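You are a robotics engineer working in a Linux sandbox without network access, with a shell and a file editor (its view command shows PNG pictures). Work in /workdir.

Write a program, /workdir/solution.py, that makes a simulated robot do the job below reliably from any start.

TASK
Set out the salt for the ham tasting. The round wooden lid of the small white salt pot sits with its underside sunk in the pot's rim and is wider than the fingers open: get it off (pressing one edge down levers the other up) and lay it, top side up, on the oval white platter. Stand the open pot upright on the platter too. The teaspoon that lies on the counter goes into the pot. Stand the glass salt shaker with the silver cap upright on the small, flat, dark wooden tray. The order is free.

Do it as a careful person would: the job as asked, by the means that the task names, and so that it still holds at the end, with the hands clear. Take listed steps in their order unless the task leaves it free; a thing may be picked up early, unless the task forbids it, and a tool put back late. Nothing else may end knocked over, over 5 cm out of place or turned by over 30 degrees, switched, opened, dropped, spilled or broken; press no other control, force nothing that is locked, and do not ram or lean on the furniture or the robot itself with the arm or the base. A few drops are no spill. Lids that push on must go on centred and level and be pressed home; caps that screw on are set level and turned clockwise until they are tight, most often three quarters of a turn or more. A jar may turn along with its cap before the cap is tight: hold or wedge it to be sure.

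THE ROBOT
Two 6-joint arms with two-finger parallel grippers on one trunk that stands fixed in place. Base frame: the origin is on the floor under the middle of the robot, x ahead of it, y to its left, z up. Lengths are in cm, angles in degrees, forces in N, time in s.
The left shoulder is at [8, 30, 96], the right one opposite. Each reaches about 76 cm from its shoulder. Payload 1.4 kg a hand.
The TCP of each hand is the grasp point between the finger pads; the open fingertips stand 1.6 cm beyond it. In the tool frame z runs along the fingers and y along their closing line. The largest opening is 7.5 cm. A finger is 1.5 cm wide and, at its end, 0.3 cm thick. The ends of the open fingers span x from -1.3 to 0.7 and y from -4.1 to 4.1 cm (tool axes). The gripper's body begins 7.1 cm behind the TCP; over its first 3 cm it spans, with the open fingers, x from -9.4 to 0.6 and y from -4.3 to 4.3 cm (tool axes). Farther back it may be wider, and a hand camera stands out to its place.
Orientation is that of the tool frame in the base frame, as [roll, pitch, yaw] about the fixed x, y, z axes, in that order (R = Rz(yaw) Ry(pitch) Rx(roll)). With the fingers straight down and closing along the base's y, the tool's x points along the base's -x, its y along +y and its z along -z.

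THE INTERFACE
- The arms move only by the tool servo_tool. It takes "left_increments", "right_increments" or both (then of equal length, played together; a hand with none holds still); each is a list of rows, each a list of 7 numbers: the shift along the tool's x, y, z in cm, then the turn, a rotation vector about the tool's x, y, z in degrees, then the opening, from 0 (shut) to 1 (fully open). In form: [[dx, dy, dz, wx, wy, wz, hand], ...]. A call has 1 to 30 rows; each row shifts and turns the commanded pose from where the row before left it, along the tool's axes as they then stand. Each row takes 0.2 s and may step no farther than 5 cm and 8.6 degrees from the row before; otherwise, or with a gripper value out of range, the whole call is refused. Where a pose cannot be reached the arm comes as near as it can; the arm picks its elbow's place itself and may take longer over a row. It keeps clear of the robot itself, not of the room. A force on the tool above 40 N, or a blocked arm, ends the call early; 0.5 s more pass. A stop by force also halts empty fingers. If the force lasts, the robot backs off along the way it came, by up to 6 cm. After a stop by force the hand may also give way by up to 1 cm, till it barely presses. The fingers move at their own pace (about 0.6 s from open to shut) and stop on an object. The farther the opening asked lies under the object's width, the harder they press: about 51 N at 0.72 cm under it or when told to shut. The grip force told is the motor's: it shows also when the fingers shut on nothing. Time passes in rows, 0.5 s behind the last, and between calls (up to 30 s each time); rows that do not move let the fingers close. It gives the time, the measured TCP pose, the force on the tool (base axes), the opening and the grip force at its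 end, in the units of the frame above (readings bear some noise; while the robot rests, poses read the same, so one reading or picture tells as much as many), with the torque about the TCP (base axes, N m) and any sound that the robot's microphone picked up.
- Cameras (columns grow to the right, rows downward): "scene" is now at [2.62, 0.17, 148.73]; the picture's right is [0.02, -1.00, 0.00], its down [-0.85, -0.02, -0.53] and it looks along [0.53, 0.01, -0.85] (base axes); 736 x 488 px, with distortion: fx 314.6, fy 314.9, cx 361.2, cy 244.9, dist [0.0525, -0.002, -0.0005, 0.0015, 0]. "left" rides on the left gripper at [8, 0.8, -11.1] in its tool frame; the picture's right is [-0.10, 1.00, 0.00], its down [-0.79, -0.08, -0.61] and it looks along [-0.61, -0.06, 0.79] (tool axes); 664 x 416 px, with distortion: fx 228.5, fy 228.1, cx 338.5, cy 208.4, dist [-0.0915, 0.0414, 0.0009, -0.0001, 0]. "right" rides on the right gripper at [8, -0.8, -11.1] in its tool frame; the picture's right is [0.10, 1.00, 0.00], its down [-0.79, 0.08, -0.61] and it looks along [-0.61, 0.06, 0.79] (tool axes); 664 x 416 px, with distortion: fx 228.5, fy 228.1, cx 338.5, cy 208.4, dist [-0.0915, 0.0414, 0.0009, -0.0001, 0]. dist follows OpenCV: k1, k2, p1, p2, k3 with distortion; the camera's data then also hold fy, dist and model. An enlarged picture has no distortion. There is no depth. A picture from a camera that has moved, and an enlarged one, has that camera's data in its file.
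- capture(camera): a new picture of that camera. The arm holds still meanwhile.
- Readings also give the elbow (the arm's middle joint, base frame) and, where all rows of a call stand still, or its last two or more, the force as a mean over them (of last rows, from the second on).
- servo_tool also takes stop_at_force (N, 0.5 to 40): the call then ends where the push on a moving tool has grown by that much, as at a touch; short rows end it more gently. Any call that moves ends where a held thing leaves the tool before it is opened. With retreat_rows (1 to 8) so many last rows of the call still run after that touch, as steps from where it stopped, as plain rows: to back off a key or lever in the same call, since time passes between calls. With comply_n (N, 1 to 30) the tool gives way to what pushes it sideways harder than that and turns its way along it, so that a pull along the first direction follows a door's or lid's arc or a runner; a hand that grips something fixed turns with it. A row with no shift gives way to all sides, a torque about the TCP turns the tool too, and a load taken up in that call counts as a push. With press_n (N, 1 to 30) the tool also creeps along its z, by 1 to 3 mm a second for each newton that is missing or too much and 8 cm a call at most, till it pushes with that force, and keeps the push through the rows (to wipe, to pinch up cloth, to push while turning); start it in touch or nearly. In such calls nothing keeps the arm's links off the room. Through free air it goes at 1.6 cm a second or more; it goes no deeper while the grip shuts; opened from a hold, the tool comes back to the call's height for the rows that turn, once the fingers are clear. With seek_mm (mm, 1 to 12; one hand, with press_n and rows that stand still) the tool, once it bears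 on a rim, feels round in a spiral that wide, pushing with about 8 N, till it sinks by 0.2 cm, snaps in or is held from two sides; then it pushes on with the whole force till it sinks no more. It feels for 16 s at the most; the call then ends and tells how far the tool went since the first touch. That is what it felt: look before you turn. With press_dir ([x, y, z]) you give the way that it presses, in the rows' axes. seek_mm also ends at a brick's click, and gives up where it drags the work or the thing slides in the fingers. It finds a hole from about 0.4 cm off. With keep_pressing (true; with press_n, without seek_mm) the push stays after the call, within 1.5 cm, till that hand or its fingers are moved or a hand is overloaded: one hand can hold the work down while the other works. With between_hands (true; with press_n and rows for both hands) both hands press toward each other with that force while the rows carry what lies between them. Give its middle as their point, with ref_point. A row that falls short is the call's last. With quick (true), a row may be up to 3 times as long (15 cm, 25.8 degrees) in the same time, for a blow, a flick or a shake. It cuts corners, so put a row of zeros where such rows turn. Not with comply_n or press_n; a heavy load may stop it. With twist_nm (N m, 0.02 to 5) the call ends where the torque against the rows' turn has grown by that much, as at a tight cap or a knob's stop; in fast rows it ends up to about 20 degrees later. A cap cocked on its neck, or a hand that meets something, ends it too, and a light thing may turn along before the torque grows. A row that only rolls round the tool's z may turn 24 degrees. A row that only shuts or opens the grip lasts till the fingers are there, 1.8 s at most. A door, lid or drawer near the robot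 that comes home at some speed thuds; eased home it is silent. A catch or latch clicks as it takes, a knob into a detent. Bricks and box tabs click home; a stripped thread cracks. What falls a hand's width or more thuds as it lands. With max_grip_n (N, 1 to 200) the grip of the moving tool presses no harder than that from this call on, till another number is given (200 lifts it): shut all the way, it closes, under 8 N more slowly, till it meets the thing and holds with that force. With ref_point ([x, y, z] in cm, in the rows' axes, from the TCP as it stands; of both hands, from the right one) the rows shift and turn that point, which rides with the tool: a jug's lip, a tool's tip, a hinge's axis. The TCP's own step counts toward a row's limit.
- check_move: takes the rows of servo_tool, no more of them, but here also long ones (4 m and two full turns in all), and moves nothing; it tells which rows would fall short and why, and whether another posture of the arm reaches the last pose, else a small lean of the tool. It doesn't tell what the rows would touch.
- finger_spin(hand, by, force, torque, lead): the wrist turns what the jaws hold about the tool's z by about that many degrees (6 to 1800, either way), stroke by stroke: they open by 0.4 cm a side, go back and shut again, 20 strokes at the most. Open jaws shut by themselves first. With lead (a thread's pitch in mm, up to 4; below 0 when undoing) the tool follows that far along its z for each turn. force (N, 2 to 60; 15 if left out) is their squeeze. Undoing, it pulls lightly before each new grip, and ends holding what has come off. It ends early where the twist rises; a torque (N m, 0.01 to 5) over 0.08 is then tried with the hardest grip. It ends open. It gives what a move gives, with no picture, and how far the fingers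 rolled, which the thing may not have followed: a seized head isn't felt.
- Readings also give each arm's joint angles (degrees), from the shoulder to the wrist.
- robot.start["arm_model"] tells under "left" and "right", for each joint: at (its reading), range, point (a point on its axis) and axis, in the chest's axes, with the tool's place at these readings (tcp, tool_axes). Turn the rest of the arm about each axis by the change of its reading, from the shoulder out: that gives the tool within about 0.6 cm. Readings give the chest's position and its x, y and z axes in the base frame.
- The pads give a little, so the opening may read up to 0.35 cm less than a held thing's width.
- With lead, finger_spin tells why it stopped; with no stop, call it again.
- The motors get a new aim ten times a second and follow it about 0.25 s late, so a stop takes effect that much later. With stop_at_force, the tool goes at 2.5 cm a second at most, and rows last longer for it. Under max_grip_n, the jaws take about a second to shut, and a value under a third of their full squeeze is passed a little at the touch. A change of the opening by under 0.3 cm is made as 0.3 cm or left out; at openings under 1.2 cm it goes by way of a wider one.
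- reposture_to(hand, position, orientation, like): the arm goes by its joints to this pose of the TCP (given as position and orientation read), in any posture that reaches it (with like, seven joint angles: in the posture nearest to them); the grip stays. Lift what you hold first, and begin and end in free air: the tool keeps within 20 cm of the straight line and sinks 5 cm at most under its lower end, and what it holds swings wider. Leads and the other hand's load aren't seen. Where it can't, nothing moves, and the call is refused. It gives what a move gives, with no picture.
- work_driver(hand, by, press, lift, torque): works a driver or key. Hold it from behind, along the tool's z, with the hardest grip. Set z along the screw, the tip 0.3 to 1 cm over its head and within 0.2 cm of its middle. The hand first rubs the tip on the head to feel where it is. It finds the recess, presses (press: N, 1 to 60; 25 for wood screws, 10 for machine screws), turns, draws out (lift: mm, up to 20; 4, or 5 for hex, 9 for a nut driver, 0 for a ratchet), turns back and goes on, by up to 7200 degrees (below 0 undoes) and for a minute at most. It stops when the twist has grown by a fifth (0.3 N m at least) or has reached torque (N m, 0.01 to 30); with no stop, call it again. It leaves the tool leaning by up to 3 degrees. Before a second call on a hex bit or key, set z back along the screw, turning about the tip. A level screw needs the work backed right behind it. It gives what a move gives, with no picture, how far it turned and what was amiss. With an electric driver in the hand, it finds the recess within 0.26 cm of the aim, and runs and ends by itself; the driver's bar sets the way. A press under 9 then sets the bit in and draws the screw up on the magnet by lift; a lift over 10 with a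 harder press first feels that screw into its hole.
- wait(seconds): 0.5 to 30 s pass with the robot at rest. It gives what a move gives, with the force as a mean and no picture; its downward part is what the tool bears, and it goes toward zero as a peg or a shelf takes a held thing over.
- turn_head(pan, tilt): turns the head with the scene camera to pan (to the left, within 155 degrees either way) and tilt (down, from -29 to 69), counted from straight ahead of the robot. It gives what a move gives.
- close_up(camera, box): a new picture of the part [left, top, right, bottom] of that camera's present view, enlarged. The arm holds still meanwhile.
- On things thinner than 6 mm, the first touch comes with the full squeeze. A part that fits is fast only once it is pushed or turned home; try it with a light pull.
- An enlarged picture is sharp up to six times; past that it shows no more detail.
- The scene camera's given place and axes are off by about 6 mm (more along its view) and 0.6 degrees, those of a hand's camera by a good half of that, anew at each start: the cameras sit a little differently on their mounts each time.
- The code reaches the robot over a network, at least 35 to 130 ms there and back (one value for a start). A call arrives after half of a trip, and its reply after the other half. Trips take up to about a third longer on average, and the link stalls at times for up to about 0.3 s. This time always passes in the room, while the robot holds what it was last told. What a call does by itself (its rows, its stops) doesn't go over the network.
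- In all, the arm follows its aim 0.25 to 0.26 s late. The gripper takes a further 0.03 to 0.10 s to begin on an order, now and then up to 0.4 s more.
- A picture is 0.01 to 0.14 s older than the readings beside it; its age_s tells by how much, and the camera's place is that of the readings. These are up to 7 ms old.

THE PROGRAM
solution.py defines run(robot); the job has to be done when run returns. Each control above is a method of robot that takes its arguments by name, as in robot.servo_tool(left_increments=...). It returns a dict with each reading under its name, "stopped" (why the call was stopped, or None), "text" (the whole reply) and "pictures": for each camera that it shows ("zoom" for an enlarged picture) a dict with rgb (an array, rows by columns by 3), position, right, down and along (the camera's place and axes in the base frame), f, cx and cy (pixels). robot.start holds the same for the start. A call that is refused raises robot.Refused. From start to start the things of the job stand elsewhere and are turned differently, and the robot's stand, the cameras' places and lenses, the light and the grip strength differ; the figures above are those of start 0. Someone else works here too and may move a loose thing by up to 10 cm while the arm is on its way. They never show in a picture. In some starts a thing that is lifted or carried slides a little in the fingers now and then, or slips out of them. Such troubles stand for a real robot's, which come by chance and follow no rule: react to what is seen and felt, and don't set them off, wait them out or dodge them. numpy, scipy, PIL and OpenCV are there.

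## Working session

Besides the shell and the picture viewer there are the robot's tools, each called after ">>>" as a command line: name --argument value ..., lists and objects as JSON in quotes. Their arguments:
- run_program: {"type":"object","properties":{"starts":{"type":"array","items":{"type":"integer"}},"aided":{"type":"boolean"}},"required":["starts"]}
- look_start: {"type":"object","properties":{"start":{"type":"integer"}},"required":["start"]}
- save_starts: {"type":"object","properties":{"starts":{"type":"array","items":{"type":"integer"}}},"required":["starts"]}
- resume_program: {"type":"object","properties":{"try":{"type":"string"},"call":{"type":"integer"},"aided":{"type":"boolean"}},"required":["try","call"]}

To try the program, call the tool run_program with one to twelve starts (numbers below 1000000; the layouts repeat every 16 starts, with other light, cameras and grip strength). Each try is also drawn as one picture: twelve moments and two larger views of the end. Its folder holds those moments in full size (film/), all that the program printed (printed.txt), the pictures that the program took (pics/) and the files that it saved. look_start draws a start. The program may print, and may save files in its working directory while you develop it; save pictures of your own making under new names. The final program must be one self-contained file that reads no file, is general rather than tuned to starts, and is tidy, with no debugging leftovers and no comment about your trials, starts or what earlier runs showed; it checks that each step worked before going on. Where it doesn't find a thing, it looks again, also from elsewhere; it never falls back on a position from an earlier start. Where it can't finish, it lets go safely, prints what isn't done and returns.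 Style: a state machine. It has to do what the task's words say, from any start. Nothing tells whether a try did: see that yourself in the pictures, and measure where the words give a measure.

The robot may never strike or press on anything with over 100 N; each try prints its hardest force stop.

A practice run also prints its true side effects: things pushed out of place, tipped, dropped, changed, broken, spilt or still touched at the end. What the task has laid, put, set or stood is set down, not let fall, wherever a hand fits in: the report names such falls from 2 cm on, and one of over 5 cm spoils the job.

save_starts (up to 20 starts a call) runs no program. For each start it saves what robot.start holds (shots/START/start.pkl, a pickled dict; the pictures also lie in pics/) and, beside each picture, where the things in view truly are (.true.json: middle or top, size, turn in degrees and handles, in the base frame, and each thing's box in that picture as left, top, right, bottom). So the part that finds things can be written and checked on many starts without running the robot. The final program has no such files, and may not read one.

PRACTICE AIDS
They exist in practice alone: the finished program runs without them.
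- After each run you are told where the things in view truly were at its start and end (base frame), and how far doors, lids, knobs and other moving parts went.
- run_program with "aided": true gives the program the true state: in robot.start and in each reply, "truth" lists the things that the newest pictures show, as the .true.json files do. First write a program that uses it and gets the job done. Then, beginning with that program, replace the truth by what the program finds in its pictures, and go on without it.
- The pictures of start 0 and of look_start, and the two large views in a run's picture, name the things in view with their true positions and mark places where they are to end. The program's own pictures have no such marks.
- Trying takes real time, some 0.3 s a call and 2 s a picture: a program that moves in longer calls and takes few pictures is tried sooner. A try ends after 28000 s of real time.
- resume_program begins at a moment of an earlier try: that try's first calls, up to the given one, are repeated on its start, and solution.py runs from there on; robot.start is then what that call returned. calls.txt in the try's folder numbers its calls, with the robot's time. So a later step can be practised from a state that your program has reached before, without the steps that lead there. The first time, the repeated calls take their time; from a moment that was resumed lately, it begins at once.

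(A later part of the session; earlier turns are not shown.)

View /tmp/m0.png

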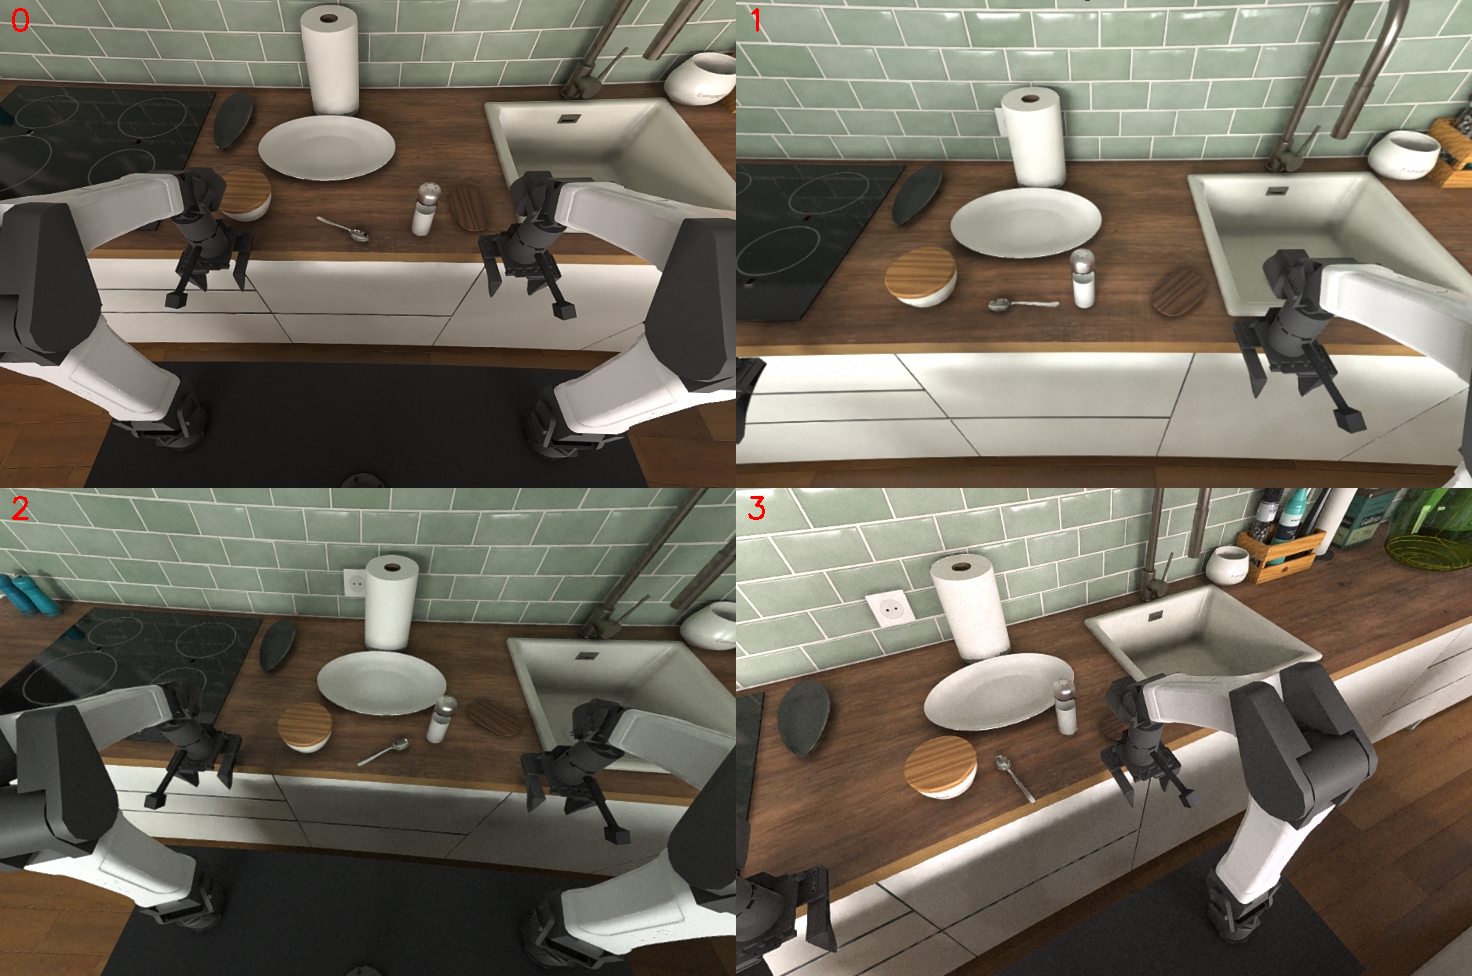

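View /tmp/m1.png

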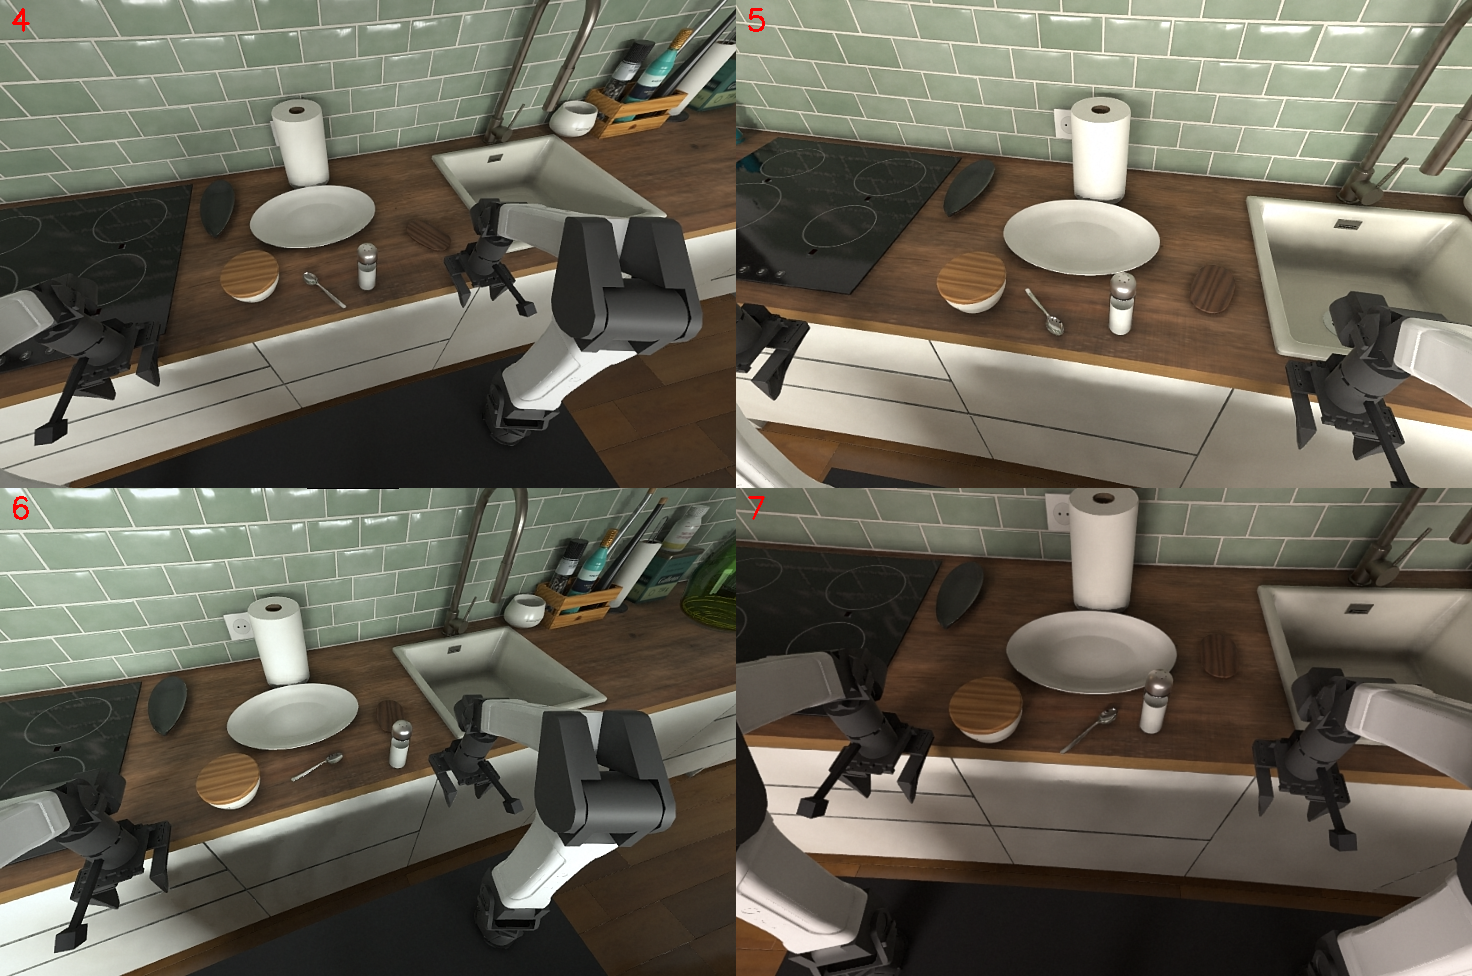

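```bash
cd /workdir; python3 -c "
import json,pickle
for s in range(16):
    d=json.load(open(f'shots/{s}/pics/000_scene.true.json'))
    st=pickle.load(open(f'shots/{s}/start.pkl','rb'))
    print(s, st['left_position'], st['left_orientation'],st['right_position'], st['chest position'], st['head pan, tilt'], st['pictures']['scene']['position'].tolist(),st['pictures']['scene']['f'],st['pictures']['left']['f'],st['pictures']['right']['f'])
    for t in sorted(d['things'],key=lambda t:t['name']):
        if 'size' in t: print('   ',t['name'],t['centre'],t['size'],t['yaw'],t['foot_top_z'],t.get('handles',''))
        else: print('   ',t)
"
```

```text
0 [30.7, 29.99, 88.49] [179.7, 0.4, 179.4] [30.62, -29.91, 88.4] [0.0, -0.01, 96.0] [1.3, 57.8] [2.62, 0.17, 148.73] 314.6 228.5 228.5
    mill tray [50.5, -24.0, 90.4] [13.1, 8.2, 0.9] 7.0 [90.0, 90.9] 
    salt bowl [50.0, 27.6, 93.0] [12.0, 11.7, 6.0] -90.0 [90.0, 96.0] 
    salt bowl lid [50.0, 27.6, 96.4] [12.4, 12.4, 1.6] -90.0 [95.6, 97.2] 
    salt shaker [44.8, -12.3, 96.1] [4.5, 4.5, 12.2] -1.0 [90.0, 102.2] 
    salt shaker cap [44.8, -12.3, 102.6] [4.5, 4.5, 2.8] -1.0 [101.1, 104.0] 
    serving platter [69.5, 10.6, 91.4] [36.0, 24.6, 2.8] -90.0 [90.0, 92.8] 
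    teaspoon [44.4, 5.5, 90.7] [14.0, 2.9, 1.4] -119.0 [90.0, 91.4] [[45.3, 7.2, 90.7]]
1 [24.18, 60.1, 88.74] [179.2, -0.2, -179.8] [30.68, -29.93, 88.44] [-0.01, 0.01, 95.98] [0.1, 45.8] [3.87, 0.02, 150.37] 354.1 228.5 228.5
    {'name': 'hob four zone key', 'centre': [45.8, 73.8, 90.6], 'handles': [[45.8, 73.8, 90.8]], 'moves': 'slides', 'axis': [0.0, 0.0, -1.0], 'now': -0.0, 'shut_open': [0.0, 0.2]}
    {'name': 'hob one zone key', 'centre': [45.8, 85.8, 90.6], 'handles': [[45.8, 85.8, 90.8]], 'moves': 'slides', 'axis': [0.0, 0.0, -1.0], 'now': -0.0, 'shut_open': [0.0, 0.2]}
    {'name': 'hob plus key', 'centre': [45.8, 91.8, 90.6], 'handles': [[45.8, 91.8, 90.8]], 'moves': 'slides', 'axis': [0.0, 0.0, -1.0], 'now': -0.0, 'shut_open': [0.0, 0.2]}
    {'name': 'hob three zone key', 'centre': [45.8, 77.8, 90.6], 'handles': [[45.8, 77.8, 90.8]], 'moves': 'slides', 'axis': [0.0, 0.0, -1.0], 'now': -0.0, 'shut_open': [0.0, 0.2]}
    {'name': 'hob two zone key', 'centre': [45.8, 81.8, 90.6], 'handles': [[45.8, 81.8, 90.8]], 'moves': 'slides', 'axis': [0.0, 0.0, -1.0], 'now': -0.0, 'shut_open': [0.0, 0.2]}
    mill tray [49.4, -15.9, 90.4] [13.1, 8.2, 0.9] -46.0 [90.0, 90.9] 
    salt bowl [50.0, 34.8, 93.0] [12.0, 11.7, 6.0] -90.0 [90.0, 96.0] 
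    salt bowl lid [50.0, 34.8, 96.4] [12.4, 12.4, 1.6] -90.0 [95.6, 97.2] 
    salt shaker [47.8, 3.4, 96.1] [4.5, 4.5, 12.2] 53.0 [90.0, 102.2] 
    salt shaker cap [47.8, 3.4, 102.6] [4.5, 4.5, 2.8] 53.0 [101.1, 104.0] 
    serving platter [69.5, 17.8, 91.4] [36.0, 24.6, 2.8] -90.0 [90.0, 92.8] 
    teaspoon [46.4, 15.5, 90.7] [14.0, 2.9, 1.4] 93.0 [90.0, 91.4] [[46.5, 13.6, 90.7]]
2 [29.25, 37.64, 88.43] [-180.0, 0.1, 179.4] [29.28, -37.79, 88.44] [-0.0, -0.0, 96.01] [3.7, 54.2] [3.02, 0.5, 149.19] 283.2 228.5 228.5
    {'name': 'hob four zone key', 'centre': [40.8, 58.8, 90.6], 'handles': [[40.8, 58.8, 90.8]], 'moves': 'slides', 'axis': [0.0, 0.0, -1.0], 'now': -0.0, 'shut_open': [0.0, 0.2], 'box': [136, 241, 144, 246]}
    {'name': 'hob three zone key', 'centre': [40.8, 62.8, 90.6], 'handles': [[40.8, 62.8, 90.8]], 'moves': 'slides', 'axis': [0.0, 0.0, -1.0], 'now': -0.0, 'shut_open': [0.0, 0.2]}
    mill tray [51.8, -29.4, 90.4] [13.1, 8.2, 0.9] -128.0 [90.0, 90.9] 
    salt bowl [41.9, 17.0, 93.0] [12.0, 11.7, 6.0] -90.0 [90.0, 96.0] 
    salt bowl lid [41.9, 17.0, 96.4] [12.4, 12.4, 1.6] -90.0 [95.6, 97.2] 
    salt shaker [45.1, -14.2, 96.1] [4.5, 4.5, 12.2] -83.0 [90.0, 102.2] 
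    salt shaker cap [45.1, -14.2, 102.6] [4.5, 4.5, 2.8] -83.0 [101.1, 104.0] 
    serving platter [61.4, 0.0, 91.4] [36.0, 24.6, 2.8] -90.0 [90.0, 92.8] 
    teaspoon [39.1, -1.6, 90.7] [14.0, 2.9, 1.4] -59.0 [90.0, 91.4] [[38.1, 0.1, 90.7]]
3 [30.64, 29.86, 88.45] [-179.7, 0.1, 179.7] [30.45, -29.79, 88.43] [0.0, -0.02, 96.0] [-27.2, 49.1] [2.67, -3.73, 149.9] 348.8 228.5 228.5
    {'name': 'hob four zone key', 'centre': [45.8, 53.8, 90.6], 'handles': [[45.8, 53.8, 90.8]], 'moves': 'slides', 'axis': [0.0, 0.0, -1.0], 'now': -0.0, 'shut_open': [0.0, 0.2]}
    {'name': 'hob three zone key', 'centre': [45.8, 57.8, 90.6], 'handles': [[45.8, 57.8, 90.8]], 'moves': 'slides', 'axis': [0.0, 0.0, -1.0], 'now': -0.0, 'shut_open': [0.0, 0.2]}
    mill tray [47.9, -34.8, 90.4] [13.1, 8.2, 0.9] -81.0 [90.0, 90.9] 
    salt bowl [50.0, 4.2, 93.0] [12.0, 11.7, 6.0] -90.0 [90.0, 96.0] 
    salt bowl lid [50.0, 4.2, 96.4] [12.4, 12.4, 1.6] -90.0 [95.6, 97.2] 
    salt shaker [52.5, -22.2, 96.1] [4.5, 4.5, 12.2] 124.0 [90.0, 102.2] 
    salt shaker cap [52.5, -22.2, 102.6] [4.5, 4.5, 2.8] 124.0 [101.1, 104.0] 
    serving platter [69.5, -12.8, 91.4] [36.0, 24.6, 2.8] -90.0 [90.0, 92.8] 
    teaspoon [44.6, -7.1, 90.7] [14.0, 2.9, 1.4] 13.0 [90.0, 91.4] [[42.7, -7.5, 90.7]]
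4 [29.33, 37.77, 88.48] [179.5, 0.2, 180.0] [29.23, -37.75, 88.44] [-0.0, -0.02, 95.99] [-14.3, 50.0] [3.22, -2.0, 149.76] 285.4 228.5 228.5
    {'name': 'hob four zone key', 'centre': [40.8, 48.8, 90.6], 'handles': [[40.8, 48.8, 90.8]], 'moves': 'slides', 'axis': [0.0, 0.0, -1.0], 'now': -0.0, 'shut_open': [0.0, 0.2]}
    {'name': 'hob one zone key', 'centre': [40.8, 60.8, 90.6], 'handles': [[40.8, 60.8, 90.8]], 'moves': 'slides', 'axis': [0.0, 0.0, -1.0], 'now': -0.0, 'shut_open': [0.0, 0.2], 'box': [-7, 357, 7, 367]}
    {'name': 'hob three zone key', 'centre': [40.8, 52.8, 90.6], 'handles': [[40.8, 52.8, 90.8]], 'moves': 'slides', 'axis': [0.0, 0.0, -1.0], 'now': -0.0, 'shut_open': [0.0, 0.2], 'box': [45, 347, 56, 354]}
    {'name': 'hob top drawer', 'centre': [54.3, 62.0, 71.1], 'handles': [[36.2, 62.0, 82.3]], 'moves': 'slides', 'axis': [-1.0, 0.0, 0.0], 'now': 0.0, 'shut_open': [0.0, 41.0], 'box': [-29, 342, 269, 447]}
    {'name': 'hob two zone key', 'centre': [40.8, 56.8, 90.6], 'handles': [[40.8, 56.8, 90.8]], 'moves': 'slides', 'axis': [0.0, 0.0, -1.0], 'now': -0.0, 'shut_open': [0.0, 0.2], 'box': [19, 350, 32, 360]}
    mill tray [50.1, -33.4, 90.4] [13.1, 8.2, 0.9] 34.0 [90.0, 90.9] 
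    salt bowl [45.0, 13.1, 93.0] [12.0, 11.7, 6.0] -90.0 [90.0, 96.0] 
    salt bowl lid [45.0, 13.1, 96.4] [12.4, 12.4, 1.6] -90.0 [95.6, 97.2] 
    salt shaker [39.4, -12.8, 96.1] [4.5, 4.5, 12.2] -5.0 [90.0, 102.2] 
    salt shaker cap [39.4, -12.8, 102.6] [4.5, 4.5, 2.8] -5.0 [101.1, 104.0] 
    serving platter [64.5, -3.9, 91.4] [36.0, 24.6, 2.8] -90.0 [90.0, 92.8] 
    teaspoon [39.9, -2.2, 90.7] [14.0, 2.9, 1.4] 35.0 [90.0, 91.4] [[38.3, -3.3, 90.7]]
5 [24.77, 59.43, 89.47] [-179.8, 0.0, -179.7] [30.65, -30.24, 88.46] [0.0, 0.01, 96.01] [9.5, 43.9] [3.91, 1.43, 150.65] 374.9 228.5 228.5
    {'name': 'hob four zone key', 'centre': [45.8, 73.8, 90.6], 'handles': [[45.8, 73.8, 90.8]], 'moves': 'slides', 'axis': [0.0, 0.0, -1.0], 'now': -0.0, 'shut_open': [0.0, 0.2], 'box': [39, 271, 50, 278]}
    {'name': 'hob minus key', 'centre': [45.8, 95.8, 90.6], 'handles': [[45.8, 95.8, 90.8]], 'moves': 'slides', 'axis': [0.0, 0.0, -1.0], 'now': -0.0, 'shut_open': [0.0, 0.2]}
    {'name': 'hob one zone key', 'centre': [45.8, 85.8, 90.6], 'handles': [[45.8, 85.8, 90.8]], 'moves': 'slides', 'axis': [0.0, 0.0, -1.0], 'now': -0.0, 'shut_open': [0.0, 0.2], 'box': [-16, 264, -5, 270]}
    {'name': 'hob plus key', 'centre': [45.8, 91.8, 90.6], 'handles': [[45.8, 91.8, 90.8]], 'moves': 'slides', 'axis': [0.0, 0.0, -1.0], 'now': -0.0, 'shut_open': [0.0, 0.2]}
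    {'name': 'hob power key', 'centre': [45.8, 99.8, 90.6], 'handles': [[45.8, 99.8, 90.8]], 'moves': 'slides', 'axis': [0.0, 0.0, -1.0], 'now': -0.0, 'shut_open': [0.0, 0.2]}
    {'name': 'hob three zone key', 'centre': [45.8, 77.8, 90.6], 'handles': [[45.8, 77.8, 90.8]], 'moves': 'slides', 'axis': [0.0, 0.0, -1.0], 'now': -0.0, 'shut_open': [0.0, 0.2], 'box': [20, 269, 32, 275]}
    {'name': 'hob two zone key', 'centre': [45.8, 81.8, 90.6], 'handles': [[45.8, 81.8, 90.8]], 'moves': 'slides', 'axis': [0.0, 0.0, -1.0], 'now': -0.0, 'shut_open': [0.0, 0.2], 'box': [2, 266, 13, 273]}
    mill tray [57.1, -14.3, 90.4] [13.1, 8.2, 0.9] -18.0 [90.0, 90.9] 
    salt bowl [46.9, 32.0, 93.0] [12.0, 11.7, 6.0] -90.0 [90.0, 96.0] 
    salt bowl lid [46.9, 32.0, 96.4] [12.4, 12.4, 1.6] -90.0 [95.6, 97.2] 
    salt shaker [45.0, 3.3, 96.1] [4.5, 4.5, 12.2] 64.0 [90.0, 102.2] 
    salt shaker cap [45.0, 3.3, 102.6] [4.5, 4.5, 2.8] 64.0 [101.1, 104.0] 
    serving platter [66.4, 15.0, 91.4] [36.0, 24.6, 2.8] -90.0 [90.0, 92.8] 
    teaspoon [45.7, 18.5, 90.7] [14.0, 2.9, 1.4] -135.0 [90.0, 91.4] [[47.1, 19.9, 90.7]]
6 [30.7, 29.99, 88.47] [179.7, 0.4, 179.4] [28.92, -37.7, 88.39] [-0.01, -0.0, 96.0] [-18.7, 47.9] [3.24, -2.66, 150.07] 297.5 228.5 228.5
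    {'name': 'hob four zone key', 'centre': [45.8, 53.8, 90.6], 'handles': [[45.8, 53.8, 90.8]], 'moves': 'slides', 'axis': [0.0, 0.0, -1.0], 'now': -0.0, 'shut_open': [0.0, 0.2]}
    {'name': 'hob three zone key', 'centre': [45.8, 57.8, 90.6], 'handles': [[45.8, 57.8, 90.8]], 'moves': 'slides', 'axis': [0.0, 0.0, -1.0], 'now': -0.0, 'shut_open': [0.0, 0.2]}
    mill tray [57.9, -30.8, 90.4] [13.1, 8.2, 0.9] 165.0 [90.0, 90.9] 
    salt bowl [45.6, 12.0, 93.0] [12.0, 11.7, 6.0] -90.0 [90.0, 96.0] 
    salt bowl lid [45.6, 12.0, 96.4] [12.4, 12.4, 1.6] -90.0 [95.6, 97.2] 
    salt shaker [42.4, -26.2, 96.1] [4.5, 4.5, 12.2] 138.0 [90.0, 102.2] 
    salt shaker cap [42.4, -26.2, 102.6] [4.5, 4.5, 2.8] 138.0 [101.1, 104.0] 
    serving platter [65.1, -5.0, 91.4] [36.0, 24.6, 2.8] -90.0 [90.0, 92.8] 
    teaspoon [46.8, -6.9, 90.7] [14.0, 2.9, 1.4] -77.0 [90.0, 91.4] [[46.4, -5.0, 90.7]]
7 [29.31, 37.66, 88.47] [-179.8, 0.4, 179.6] [30.56, -30.03, 88.43] [-0.01, -0.01, 96.01] [3.6, 54.4] [3.0, 0.48, 149.16] 379.2 228.5 228.5
    {'name': 'hob four zone key', 'centre': [45.8, 63.8, 90.6], 'handles': [[45.8, 63.8, 90.8]], 'moves': 'slides', 'axis': [0.0, 0.0, -1.0], 'now': -0.0, 'shut_open': [0.0, 0.2]}
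    mill tray [65.2, -22.5, 90.4] [13.1, 8.2, 0.9] -1.0 [90.0, 90.9] 
    salt bowl [43.5, 22.0, 93.0] [12.0, 11.7, 6.0] -90.0 [90.0, 96.0] 
    salt bowl lid [43.5, 22.0, 96.4] [12.4, 12.4, 1.6] -90.0 [95.6, 97.2] 
    salt shaker [45.8, -7.6, 96.1] [4.5, 4.5, 12.2] 57.0 [90.0, 102.2] 
    salt shaker cap [45.8, -7.6, 102.6] [4.5, 4.5, 2.8] 57.0 [101.1, 104.0] 
    serving platter [63.0, 5.0, 91.4] [36.0, 24.6, 2.8] -90.0 [90.0, 92.8] 
    teaspoon [43.3, 3.9, 90.7] [14.0, 2.9, 1.4] -44.0 [90.0, 91.4] [[41.9, 5.2, 90.7]]
8 [29.29, 37.86, 88.53] [179.5, 0.3, 179.4] [29.46, -37.84, 88.47] [-0.02, -0.0, 95.99] [-10.1, 51.0] [3.25, -1.4, 149.63] 347.4 228.5 228.5
    {'name': 'hob four zone key', 'centre': [40.8, 53.8, 90.6], 'handles': [[40.8, 53.8, 90.8]], 'moves': 'slides', 'axis': [0.0, 0.0, -1.0], 'now': -0.0, 'shut_open': [0.0, 0.2], 'box': [14, 328, 27, 339]}
    {'name': 'hob three zone key', 'centre': [40.8, 57.8, 90.6], 'handles': [[40.8, 57.8, 90.8]], 'moves': 'slides', 'axis': [0.0, 0.0, -1.0], 'now': -0.0, 'shut_open': [0.0, 0.2], 'box': [-13, 333, 1, 343]}
    {'name': 'hob top drawer', 'centre': [54.3, 67.0, 71.1], 'handles': [[36.2, 67.0, 82.3]], 'moves': 'slides', 'axis': [-1.0, 0.0, 0.0], 'now': 0.0, 'shut_open': [0.0, 41.0], 'box': [-22, 348, 244, 429]}
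    mill tray [53.0, -38.4, 90.4] [13.1, 8.2, 0.9] 0.0 [90.0, 90.9] 
    salt bowl [45.0, 1.6, 93.0] [12.0, 11.7, 6.0] -90.0 [90.0, 96.0] 
    salt bowl lid [45.0, 1.6, 96.4] [12.4, 12.4, 1.6] -90.0 [95.6, 97.2] 
    salt shaker [37.8, -27.6, 96.1] [4.5, 4.5, 12.2] 64.0 [90.0, 102.2] 
    salt shaker cap [37.8, -27.6, 102.6] [4.5, 4.5, 2.8] 64.0 [101.1, 104.0] 
    serving platter [64.5, -15.4, 91.4] [36.0, 24.6, 2.8] -90.0 [90.0, 92.8] 
    teaspoon [43.0, -14.8, 90.7] [14.0, 2.9, 1.4] -45.0 [90.0, 91.4] [[41.6, -13.4, 90.7]]
9 [30.56, 30.12, 103.26] [180.0, -0.1, -180.0] [23.65, -46.24, 103.4] [-0.01, -0.0, 96.0] [-2.3, 54.3] [3.02, -0.31, 149.17] 296.2 228.5 228.5
    {'name': 'hob four zone key', 'centre': [35.8, 53.8, 90.6], 'handles': [[35.8, 53.8, 90.8]], 'moves': 'slides', 'axis': [0.0, 0.0, -1.0], 'now': -0.0, 'shut_open': [0.0, 0.2]}
    {'name': 'hob one zone key', 'centre': [35.8, 65.8, 90.6], 'handles': [[35.8, 65.8, 90.8]], 'moves': 'slides', 'axis': [0.0, 0.0, -1.0], 'now': -0.0, 'shut_open': [0.0, 0.2], 'box': [30, 289, 42, 297]}
    {'name': 'hob three zone key', 'centre': [35.8, 57.8, 90.6], 'handles': [[35.8, 57.8, 90.8]], 'moves': 'slides', 'axis': [0.0, 0.0, -1.0], 'now': -0.0, 'shut_open': [0.0, 0.2], 'box': [74, 287, 83, 295]}
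    {'name': 'hob two zone key', 'centre': [35.8, 61.8, 90.6], 'handles': [[35.8, 61.8, 90.8]], 'moves': 'slides', 'axis': [0.0, 0.0, -1.0], 'now': -0.0, 'shut_open': [0.0, 0.2], 'box': [53, 288, 63, 296]}
    mill tray [58.9, -33.0, 90.4] [13.1, 8.2, 0.9] 52.0 [90.0, 90.9] 
    salt bowl [40.0, 16.1, 93.0] [12.0, 11.7, 6.0] -90.0 [90.0, 96.0] 
    salt bowl lid [40.0, 16.1, 96.4] [12.4, 12.4, 1.6] -90.0 [95.6, 97.2] 
    salt shaker [41.2, -20.1, 96.1] [4.5, 4.5, 12.2] -15.0 [90.0, 102.2] 
    salt shaker cap [41.2, -20.1, 102.6] [4.5, 4.5, 2.8] -15.0 [101.1, 104.0] 
    serving platter [59.5, -0.9, 91.4] [36.0, 24.6, 2.8] -90.0 [90.0, 92.8] 
    spoon rest [71.3, 28.5, 91.0] [9.7, 25.0, 2.0] -90.0 [90.0, 92.0] 
    teaspoon [37.1, -11.3, 90.7] [14.0, 2.9, 1.4] -157.0 [90.0, 91.4] [[38.9, -10.5, 90.7]]
10 [30.71, 30.06, 88.55] [-179.8, 0.5, -179.9] [30.66, -30.01, 88.44] [-0.01, -0.01, 95.99] [-23.0, 54.0] [2.74, -3.11, 148.81] 313.6 228.5 228.5
    {'name': 'hob minus key', 'centre': [45.8, 55.8, 90.6], 'handles': [[45.8, 55.8, 90.8]], 'moves': 'slides', 'axis': [0.0, 0.0, -1.0], 'now': -0.0, 'shut_open': [0.0, 0.2]}
    {'name': 'hob one zone key', 'centre': [45.8, 45.8, 90.6], 'handles': [[45.8, 45.8, 90.8]], 'moves': 'slides', 'axis': [0.0, 0.0, -1.0], 'now': -0.0, 'shut_open': [0.0, 0.2], 'box': [18, 340, 30, 349]}
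    {'name': 'hob plus key', 'centre': [45.8, 51.8, 90.6], 'handles': [[45.8, 51.8, 90.8]], 'moves': 'slides', 'axis': [0.0, 0.0, -1.0], 'now': -0.0, 'shut_open': [0.0, 0.2]}
    {'name': 'hob power key', 'centre': [45.8, 59.8, 90.6], 'handles': [[45.8, 59.8, 90.8]], 'moves': 'slides', 'axis': [0.0, 0.0, -1.0], 'now': -0.0, 'shut_open': [0.0, 0.2]}
    {'name': 'hob top drawer', 'centre': [59.3, 47.0, 71.1], 'handles': [[41.2, 47.0, 82.3]], 'moves': 'slides', 'axis': [-1.0, 0.0, 0.0], 'now': 0.0, 'shut_open': [0.0, 41.0], 'box': [-28, 300, 291, 457]}
    {'name': 'hob two zone key', 'centre': [45.8, 41.8, 90.6], 'handles': [[45.8, 41.8, 90.8]], 'moves': 'slides', 'axis': [0.0, 0.0, -1.0], 'now': -0.0, 'shut_open': [0.0, 0.2]}
    {'name': 'linen top drawer', 'centre': [56.9, -28.5, 58.0], 'handles': [[41.2, -28.5, 82.3]], 'moves': 'slides', 'axis': [-1.0, 0.0, 0.0], 'now': 0.0, 'shut_open': [0.0, 41.0], 'box': [281, 223, 490, 350]}
    mill tray [48.5, -55.2, 90.4] [13.1, 8.2, 0.9] -71.0 [90.0, 90.9] 
    salt bowl [50.0, -11.9, 93.0] [12.0, 11.7, 6.0] -90.0 [90.0, 96.0] 
    salt bowl lid [50.0, -11.9, 96.4] [12.4, 12.4, 1.6] -90.0 [95.6, 97.2] 
    salt shaker [43.2, -43.1, 96.1] [4.5, 4.5, 12.2] 95.0 [90.0, 102.2] 
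    serving platter [69.5, -28.9, 91.4] [36.0, 24.6, 2.8] -90.0 [90.0, 92.8] 
    teaspoon [48.6, -33.5, 90.7] [14.0, 2.9, 1.4] 160.0 [90.0, 91.4] [[50.4, -34.2, 90.7]]
11 [30.64, 30.04, 88.46] [179.6, 0.2, 179.6] [30.13, -24.55, 88.49] [-0.0, -0.01, 96.01] [-29.8, 42.6] [2.99, -4.34, 150.84] 288.6 228.5 228.5
    {'name': 'hob four zone key', 'centre': [45.8, 53.8, 90.6], 'handles': [[45.8, 53.8, 90.8]], 'moves': 'slides', 'axis': [0.0, 0.0, -1.0], 'now': -0.0, 'shut_open': [0.0, 0.2]}
    {'name': 'hob three zone key', 'centre': [45.8, 57.8, 90.6], 'handles': [[45.8, 57.8, 90.8]], 'moves': 'slides', 'axis': [0.0, 0.0, -1.0], 'now': -0.0, 'shut_open': [0.0, 0.2]}
    {'name': 'linen top drawer', 'centre': [56.9, -8.5, 58.0], 'handles': [[41.2, -8.5, 82.3]], 'moves': 'slides', 'axis': [-1.0, 0.0, 0.0], 'now': 0.0, 'shut_open': [0.0, 41.0], 'box': [150, 305, 397, 474]}
    mill tray [58.0, -40.5, 90.4] [13.1, 8.2, 0.9] 0.0 [90.0, 90.9] 
    salt bowl [50.0, -0.5, 93.0] [12.0, 11.7, 6.0] -90.0 [90.0, 96.0] 
    salt bowl lid [50.0, -0.5, 96.4] [12.4, 12.4, 1.6] -90.0 [95.6, 97.2] 
    salt shaker [47.0, -29.9, 96.1] [4.5, 4.5, 12.2] -91.0 [90.0, 102.2] 
    salt shaker cap [47.0, -29.9, 102.6] [4.5, 4.5, 2.8] -91.0 [101.1, 104.0] 
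    serving platter [69.5, -17.5, 91.4] [36.0, 24.6, 2.8] -90.0 [90.0, 92.8] 
    teaspoon [43.3, -16.5, 90.7] [14.0, 2.9, 1.4] 78.0 [90.0, 91.4] [[42.9, -18.4, 90.7]]
12 [30.22, 30.0, 88.64] [179.7, -0.8, 179.6] [30.69, -30.23, 88.47] [0.01, -0.01, 95.99] [14.1, 56.4] [2.56, 1.81, 148.9] 311.7 228.5 228.5
    mill tray [63.5, -15.2, 90.4] [13.1, 8.2, 0.9] -15.0 [90.0, 90.9] 
    salt bowl [50.0, 28.2, 93.0] [12.0, 11.7, 6.0] -90.0 [90.0, 96.0] 
    salt bowl lid [50.0, 28.2, 96.4] [12.4, 12.4, 1.6] -90.0 [95.6, 97.2] 
    salt shaker [43.6, -14.0, 96.1] [4.5, 4.5, 12.2] -13.0 [90.0, 102.2] 
    salt shaker cap [43.6, -14.0, 102.6] [4.5, 4.5, 2.8] -13.0 [101.1, 104.0] 
    serving platter [69.5, 11.2, 91.4] [36.0, 24.6, 2.8] -90.0 [90.0, 92.8] 
    teaspoon [45.8, 11.1, 90.7] [14.0, 2.9, 1.4] 64.0 [90.0, 91.4] [[45.0, 9.3, 90.7]]
13 [30.27, 30.04, 88.98] [-179.5, -0.7, 179.9] [30.63, -29.81, 88.47] [0.03, -0.03, 96.0] [-13.8, 46.4] [3.58, -2.01, 150.29] 308.5 228.5 228.5
    mill tray [46.8, -25.9, 90.4] [13.1, 8.2, 0.9] 98.0 [90.0, 90.9] 
    salt bowl [50.0, 9.9, 93.0] [12.0, 11.7, 6.0] -90.0 [90.0, 96.0] 
    salt bowl lid [50.0, 9.9, 96.4] [12.4, 12.4, 1.6] -90.0 [95.6, 97.2] 
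    salt shaker [43.1, -12.7, 96.1] [4.5, 4.5, 12.2] -23.0 [90.0, 102.2] 
    salt shaker cap [43.1, -12.7, 102.6] [4.5, 4.5, 2.8] -23.0 [101.1, 104.0] 
    serving platter [69.5, -7.1, 91.4] [36.0, 24.6, 2.8] -90.0 [90.0, 92.8] 
    teaspoon [45.4, -2.8, 90.7] [14.0, 2.9, 1.4] -21.0 [90.0, 91.4] [[43.6, -2.1, 90.7]]
14 [30.63, 29.93, 88.52] [179.9, 0.2, 179.5] [30.16, -24.53, 88.46] [-0.01, -0.0, 96.0] [-32.2, 42.0] [2.84, -4.69, 150.94] 339.1 228.5 228.5
    {'name': 'hob four zone key', 'centre': [45.8, 33.8, 90.6], 'handles': [[45.8, 33.8, 90.8]], 'moves': 'slides', 'axis': [0.0, 0.0, -1.0], 'now': -0.0, 'shut_open': [0.0, 0.2], 'box': [-26, 480, -19, 486]}
    {'name': 'hob minus key', 'centre': [45.8, 55.8, 90.6], 'handles': [[45.8, 55.8, 90.8]], 'moves': 'slides', 'axis': [0.0, 0.0, -1.0], 'now': -0.0, 'shut_open': [0.0, 0.2]}
    {'name': 'hob one zone key', 'centre': [45.8, 45.8, 90.6], 'handles': [[45.8, 45.8, 90.8]], 'moves': 'slides', 'axis': [0.0, 0.0, -1.0], 'now': -0.0, 'shut_open': [0.0, 0.2]}
    {'name': 'hob plus key', 'centre': [45.8, 51.8, 90.6], 'handles': [[45.8, 51.8, 90.8]], 'moves': 'slides', 'axis': [0.0, 0.0, -1.0], 'now': -0.0, 'shut_open': [0.0, 0.2]}
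    {'name': 'hob top drawer', 'centre': [59.3, 47.0, 71.1], 'handles': [[41.2, 47.0, 82.3]], 'moves': 'slides', 'axis': [-1.0, 0.0, 0.0], 'now': 0.0, 'shut_open': [0.0, 41.0], 'box': [81, 409, 248, 496]}
    {'name': 'hob two zone key', 'centre': [45.8, 41.8, 90.6], 'handles': [[45.8, 41.8, 90.8]], 'moves': 'slides', 'axis': [0.0, 0.0, -1.0], 'now': -0.0, 'shut_open': [0.0, 0.2]}
    {'name': 'linen top drawer', 'centre': [56.9, -28.5, 58.0], 'handles': [[41.2, -28.5, 82.3]], 'moves': 'slides', 'axis': [-1.0, 0.0, 0.0], 'now': 0.0, 'shut_open': [0.0, 41.0], 'box': [229, 291, 452, 468]}
    mill tray [45.3, -47.4, 90.4] [13.1, 8.2, 0.9] 61.0 [90.0, 90.9] 
    salt bowl [50.0, -1.0, 93.0] [12.0, 11.7, 6.0] -90.0 [90.0, 96.0] 
    salt bowl lid [50.0, -1.0, 96.4] [12.4, 12.4, 1.6] -90.0 [95.6, 97.2] 
    salt shaker [42.9, -31.4, 96.1] [4.5, 4.5, 12.2] 7.0 [90.0, 102.2] 
    serving platter [69.5, -18.0, 91.4] [36.0, 24.6, 2.8] -90.0 [90.0, 92.8] 
    teaspoon [47.5, -18.0, 90.7] [14.0, 2.9, 1.4] 78.0 [90.0, 91.4] [[47.1, -19.9, 90.7]]
15 [24.83, 59.71, 88.89] [179.2, -0.3, -179.8] [30.71, -30.18, 88.45] [-0.01, -0.01, 95.99] [9.2, 44.9] [3.85, 1.37, 150.51] 279.8 228.5 228.5
    {'name': 'hob four zone key', 'centre': [45.8, 83.8, 90.6], 'handles': [[45.8, 83.8, 90.8]], 'moves': 'slides', 'axis': [0.0, 0.0, -1.0], 'now': -0.0, 'shut_open': [0.0, 0.2], 'box': [85, 259, 94, 263]}
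    {'name': 'hob one zone key', 'centre': [45.8, 95.8, 90.6], 'handles': [[45.8, 95.8, 90.8]], 'moves': 'slides', 'axis': [0.0, 0.0, -1.0], 'now': -0.0, 'shut_open': [0.0, 0.2]}
    {'name': 'hob three zone key', 'centre': [45.8, 87.8, 90.6], 'handles': [[45.8, 87.8, 90.8]], 'moves': 'slides', 'axis': [0.0, 0.0, -1.0], 'now': -0.0, 'shut_open': [0.0, 0.2]}
    {'name': 'hob two zone key', 'centre': [45.8, 91.8, 90.6], 'handles': [[45.8, 91.8, 90.8]], 'moves': 'slides', 'axis': [0.0, 0.0, -1.0], 'now': -0.0, 'shut_open': [0.0, 0.2]}
    mill tray [58.0, -7.3, 90.4] [13.1, 8.2, 0.9] 0.0 [90.0, 90.9] 
    salt bowl [50.0, 32.7, 93.0] [12.0, 11.7, 6.0] -90.0 [90.0, 96.0] 
    salt bowl lid [50.0, 32.7, 96.4] [12.4, 12.4, 1.6] -90.0 [95.6, 97.2] 
    salt shaker [47.1, -1.6, 96.1] [4.5, 4.5, 12.2] 76.0 [90.0, 102.2] 
    salt shaker cap [47.1, -1.6, 102.6] [4.5, 4.5, 2.8] 76.0 [101.1, 104.0] 
    serving platter [69.5, 15.7, 91.4] [36.0, 24.6, 2.8] -90.0 [90.0, 92.8] 
    {'name': 'sink cupboard door', 'centre': [41.3, -39.0, 46.4], 'handles': [[41.2, -57.2, 82.3]], 'moves': 'turns', 'axis': [0.0, 0.0, -1.0], 'pivot': [40.4, -9.1, 0.0], 'now': 0.0, 'shut_open': [0.0, 100.0], 'box': [395, 337, 686, 454]}
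    teaspoon [48.9, 15.5, 90.7] [14.0, 2.9, 1.4] 64.0 [90.0, 91.4] [[48.1, 13.8, 90.7]]
```

View /tmp/m2.png

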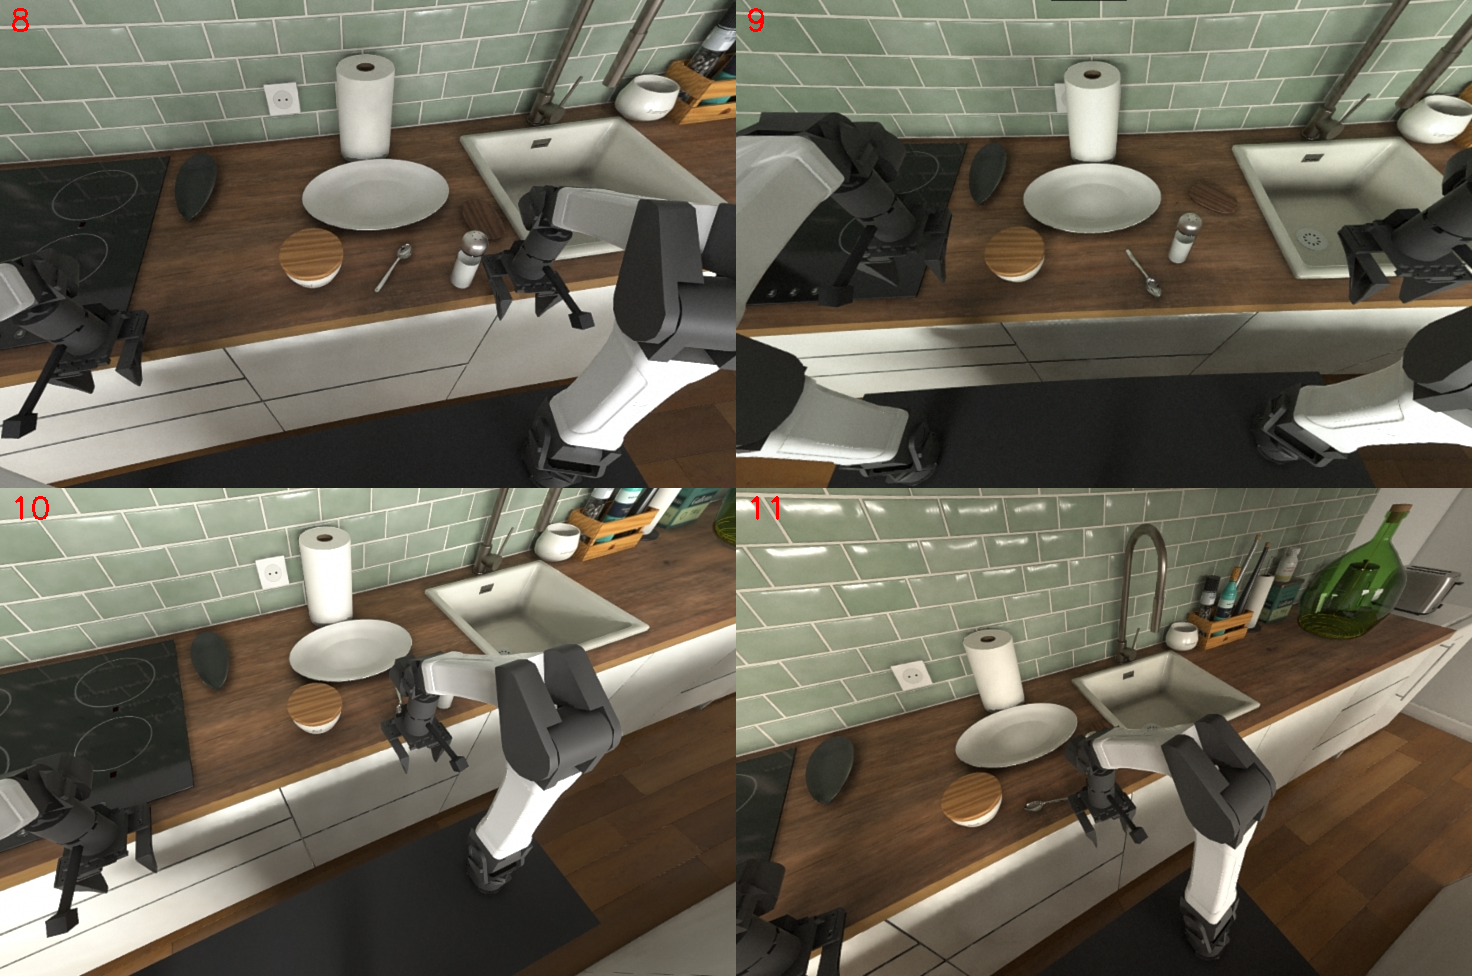

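View /tmp/m3.png

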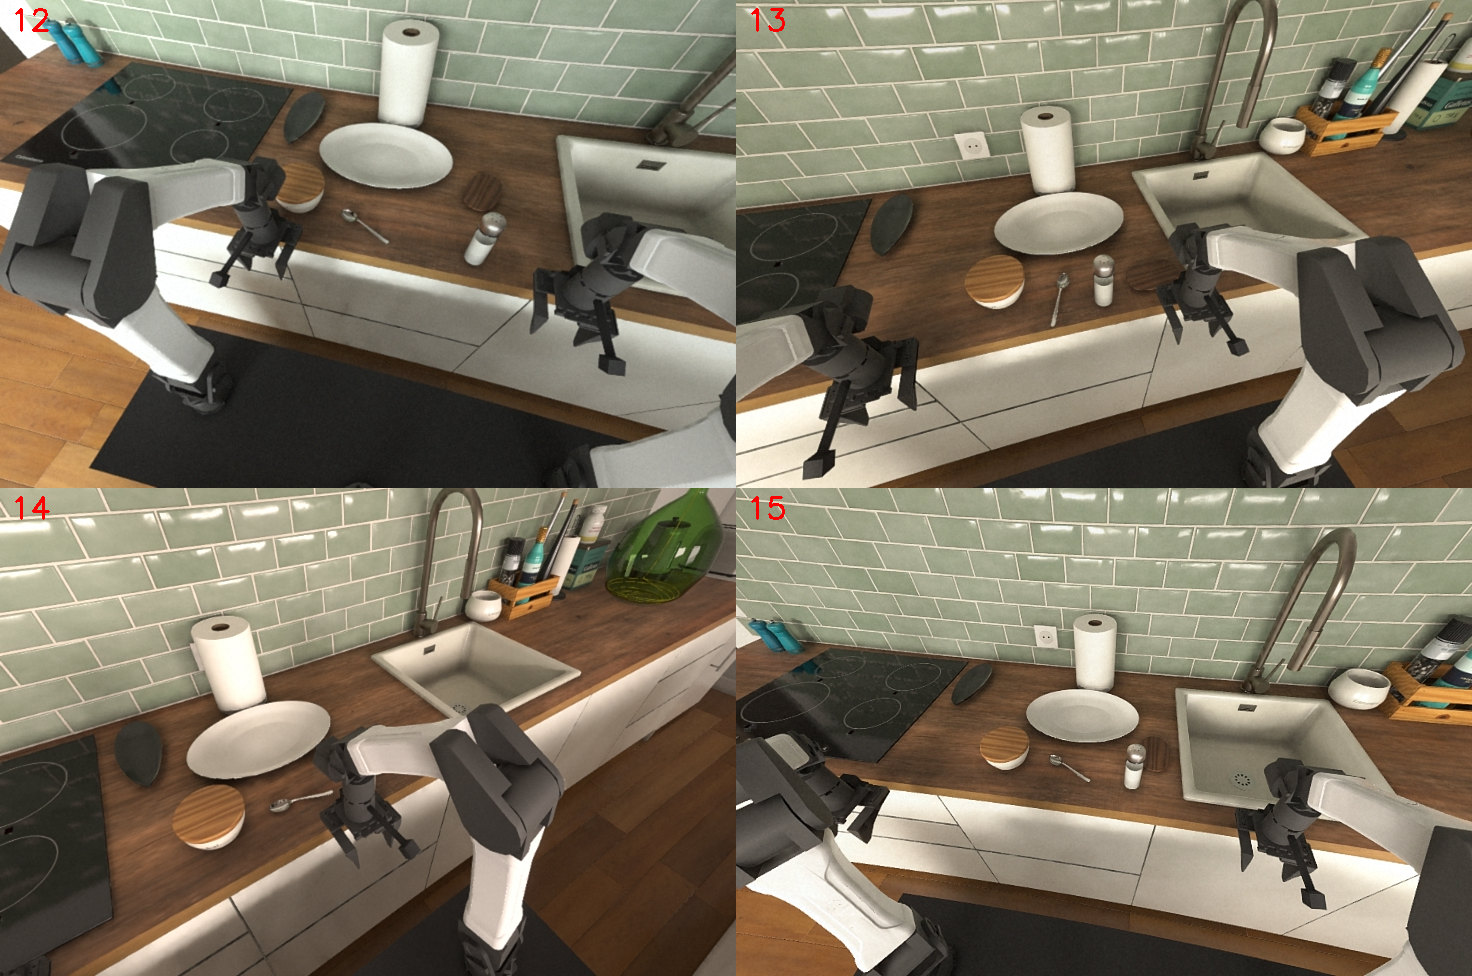

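```bash
mkdir -p /workdir/dev && cd /workdir/dev && cat > kin0.py <<'EOF'
import pickle, numpy as np
from scipy.spatial.transform import Rotation as Rot
def fk(m,q):
    T=np.eye(4); pts=[]
    for a0,p,ax,a in zip(m['at'],m['point'],m['axis'],q):
        p=np.array(p);ax=np.array(ax)
        pts.append(T[:3,:3]@p+T[:3,3])
        if np.linalg.norm(ax)<.5: continue
        R=Rot.from_rotvec(ax/np.linalg.norm(ax)*np.radians(a-a0)).as_matrix()
        M=np.eye(4);M[:3,:3]=R;M[:3,3]=p-R@p
        T=T@M
    return T[:3,:3]@np.array(m['tcp'])+T[:3,3], T[:3,:3]@np.array(m['tool_axes']).T, pts
np.set_printoptions(precision=2,suppress=True)
for s in (0,1,9):
  st=pickle.load(open(f'/workdir/shots/{s}/start.pkl','rb'))
  for h in ('left','right'):
    m=st['arm_model'][h]
    p,R,pts=fk(m,[0,0,0,90,0,90,0])
    print(s,h,m['at'],p,R.T.round(3).tolist(),[x.round(2).tolist() for x in pts])
EOF
python3 kin0.py
```

```text
0 left [0.29, 7.88, 0.0, 118.32, 53.41, 90.29, -0.35] [56.52 30.01 28.01] [[0.0, -0.0, -1.0], [-0.0, 1.0, 0.0], [1.0, 0.0, 0.0]] [[6.0, 30.0, -4.09], [8.0, 30.0, 0.0], [8.0, 30.0, 0.0], [8.0, 30.0, 26.4], [32.49, 30.0, 32.4], [39.9, 30.0, 36.35], [43.42, 30.0, 32.41]]
0 right [0.06, 8.03, 0.0, 118.35, 53.5, 89.74, -0.22] [ 56.53 -30.01  28.  ] [[-0.0, 0.0, -1.0], [0.0, 1.0, 0.0], [1.0, -0.0, 0.0]] [[6.0, -30.0, -4.09], [8.0, -30.0, 0.0], [8.0, -30.0, 0.0], [8.0, -30.0, 26.4], [32.5, -30.0, 32.4], [39.9, -30.0, 36.35], [43.43, -30.0, 32.4]]
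1 left [-52.87, 25.19, 0.0, 95.05, 59.23, 90.63, -52.67] [56.53 30.   28.01] [[0.0, -0.0, -1.0], [0.0, 1.0, -0.0], [1.0, -0.0, 0.0]] [[6.0, 30.0, -4.09], [8.0, 30.0, 0.0], [8.0, 30.0, 0.0], [8.0, 30.0, 26.4], [32.49, 30.0, 32.4], [39.9, 30.0, 36.36], [43.42, 30.0, 32.41]]
1 right [0.04, 7.87, 0.0, 118.36, 53.4, 89.77, -0.14] [ 56.53 -30.    28.  ] [[-0.0, -0.0, -1.0], [0.0, 1.0, -0.0], [1.0, -0.0, -0.0]] [[6.0, -30.0, -4.09], [8.0, -30.0, -0.0], [8.0, -30.0, -0.0], [8.01, -29.99, 26.4], [32.5, -30.0, 32.39], [39.9, -30.0, 36.35], [43.43, -29.99, 32.39]]
9 left [-0.28, 4.89, 0.0, 87.48, 87.69, 89.95, -0.32] [56.54 30.   28.  ] [[0.0, 0.0, -1.0], [0.0, 1.0, 0.0], [1.0, -0.0, 0.0]] [[6.0, 30.0, -4.09], [8.0, 30.0, 0.0], [8.0, 30.0, 0.0], [8.0, 30.0, 26.4], [32.5, 30.0, 32.4], [39.91, 30.0, 36.35], [43.43, 30.0, 32.4]]
9 right [-36.17, 1.43, 0.0, 90.78, 87.68, 90.31, -35.93] [ 56.53 -30.01  28.  ] [[-0.0, 0.0, -1.0], [0.0, 1.0, 0.0], [1.0, -0.0, -0.0]] [[6.0, -30.0, -4.09], [8.0, -30.0, -0.0], [8.0, -30.0, -0.0], [8.0, -30.0, 26.4], [32.5, -29.99, 32.4], [39.9, -30.0, 36.35], [43.43, -30.0, 32.39]]
```

>>> look_start --start 1

```text
time_s: 0.0
left_position: [24.18, 60.1, 88.74]
left_orientation: [179.2, -0.2, -179.8]
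left_wrist_force: [0.4, -1.0, 0.3]
left_torque: [-0.01, 0.02, -0.02]
left_finger_gap: 7.5
left_grasp_force: 0.0
left_joint angles: [-52.9, 25.2, 0.0, 95.0, 59.2, 90.6, -52.7]
left_elbow: [14.02, 40.6, 119.89]
right_position: [30.68, -29.93, 88.44]
right_orientation: [179.8, 0.4, -179.8]
right_wrist_force: [0.2, -0.4, -0.2]
right_torque: [0.01, 0.01, 0.01]
right_finger_gap: 7.5
right_grasp_force: 0.0
right_joint angles: [0.0, 7.9, 0.0, 118.4, 53.4, 89.8, -0.1]
right_elbow: [11.6, -30.0, 122.21]
chest position: [-0.01, 0.01, 95.98]
chest axes: [[1.0, 0.0, 0.0], [0.0, 1.0, 0.0], [0.0, 0.0, 1.0]]
head pan, tilt: [0.1, 45.8]
pictures: runs/002_start1/pics/000_scene.png, runs/002_start1/pics/000_right.png, runs/002_start1/pics/000_left.png
```

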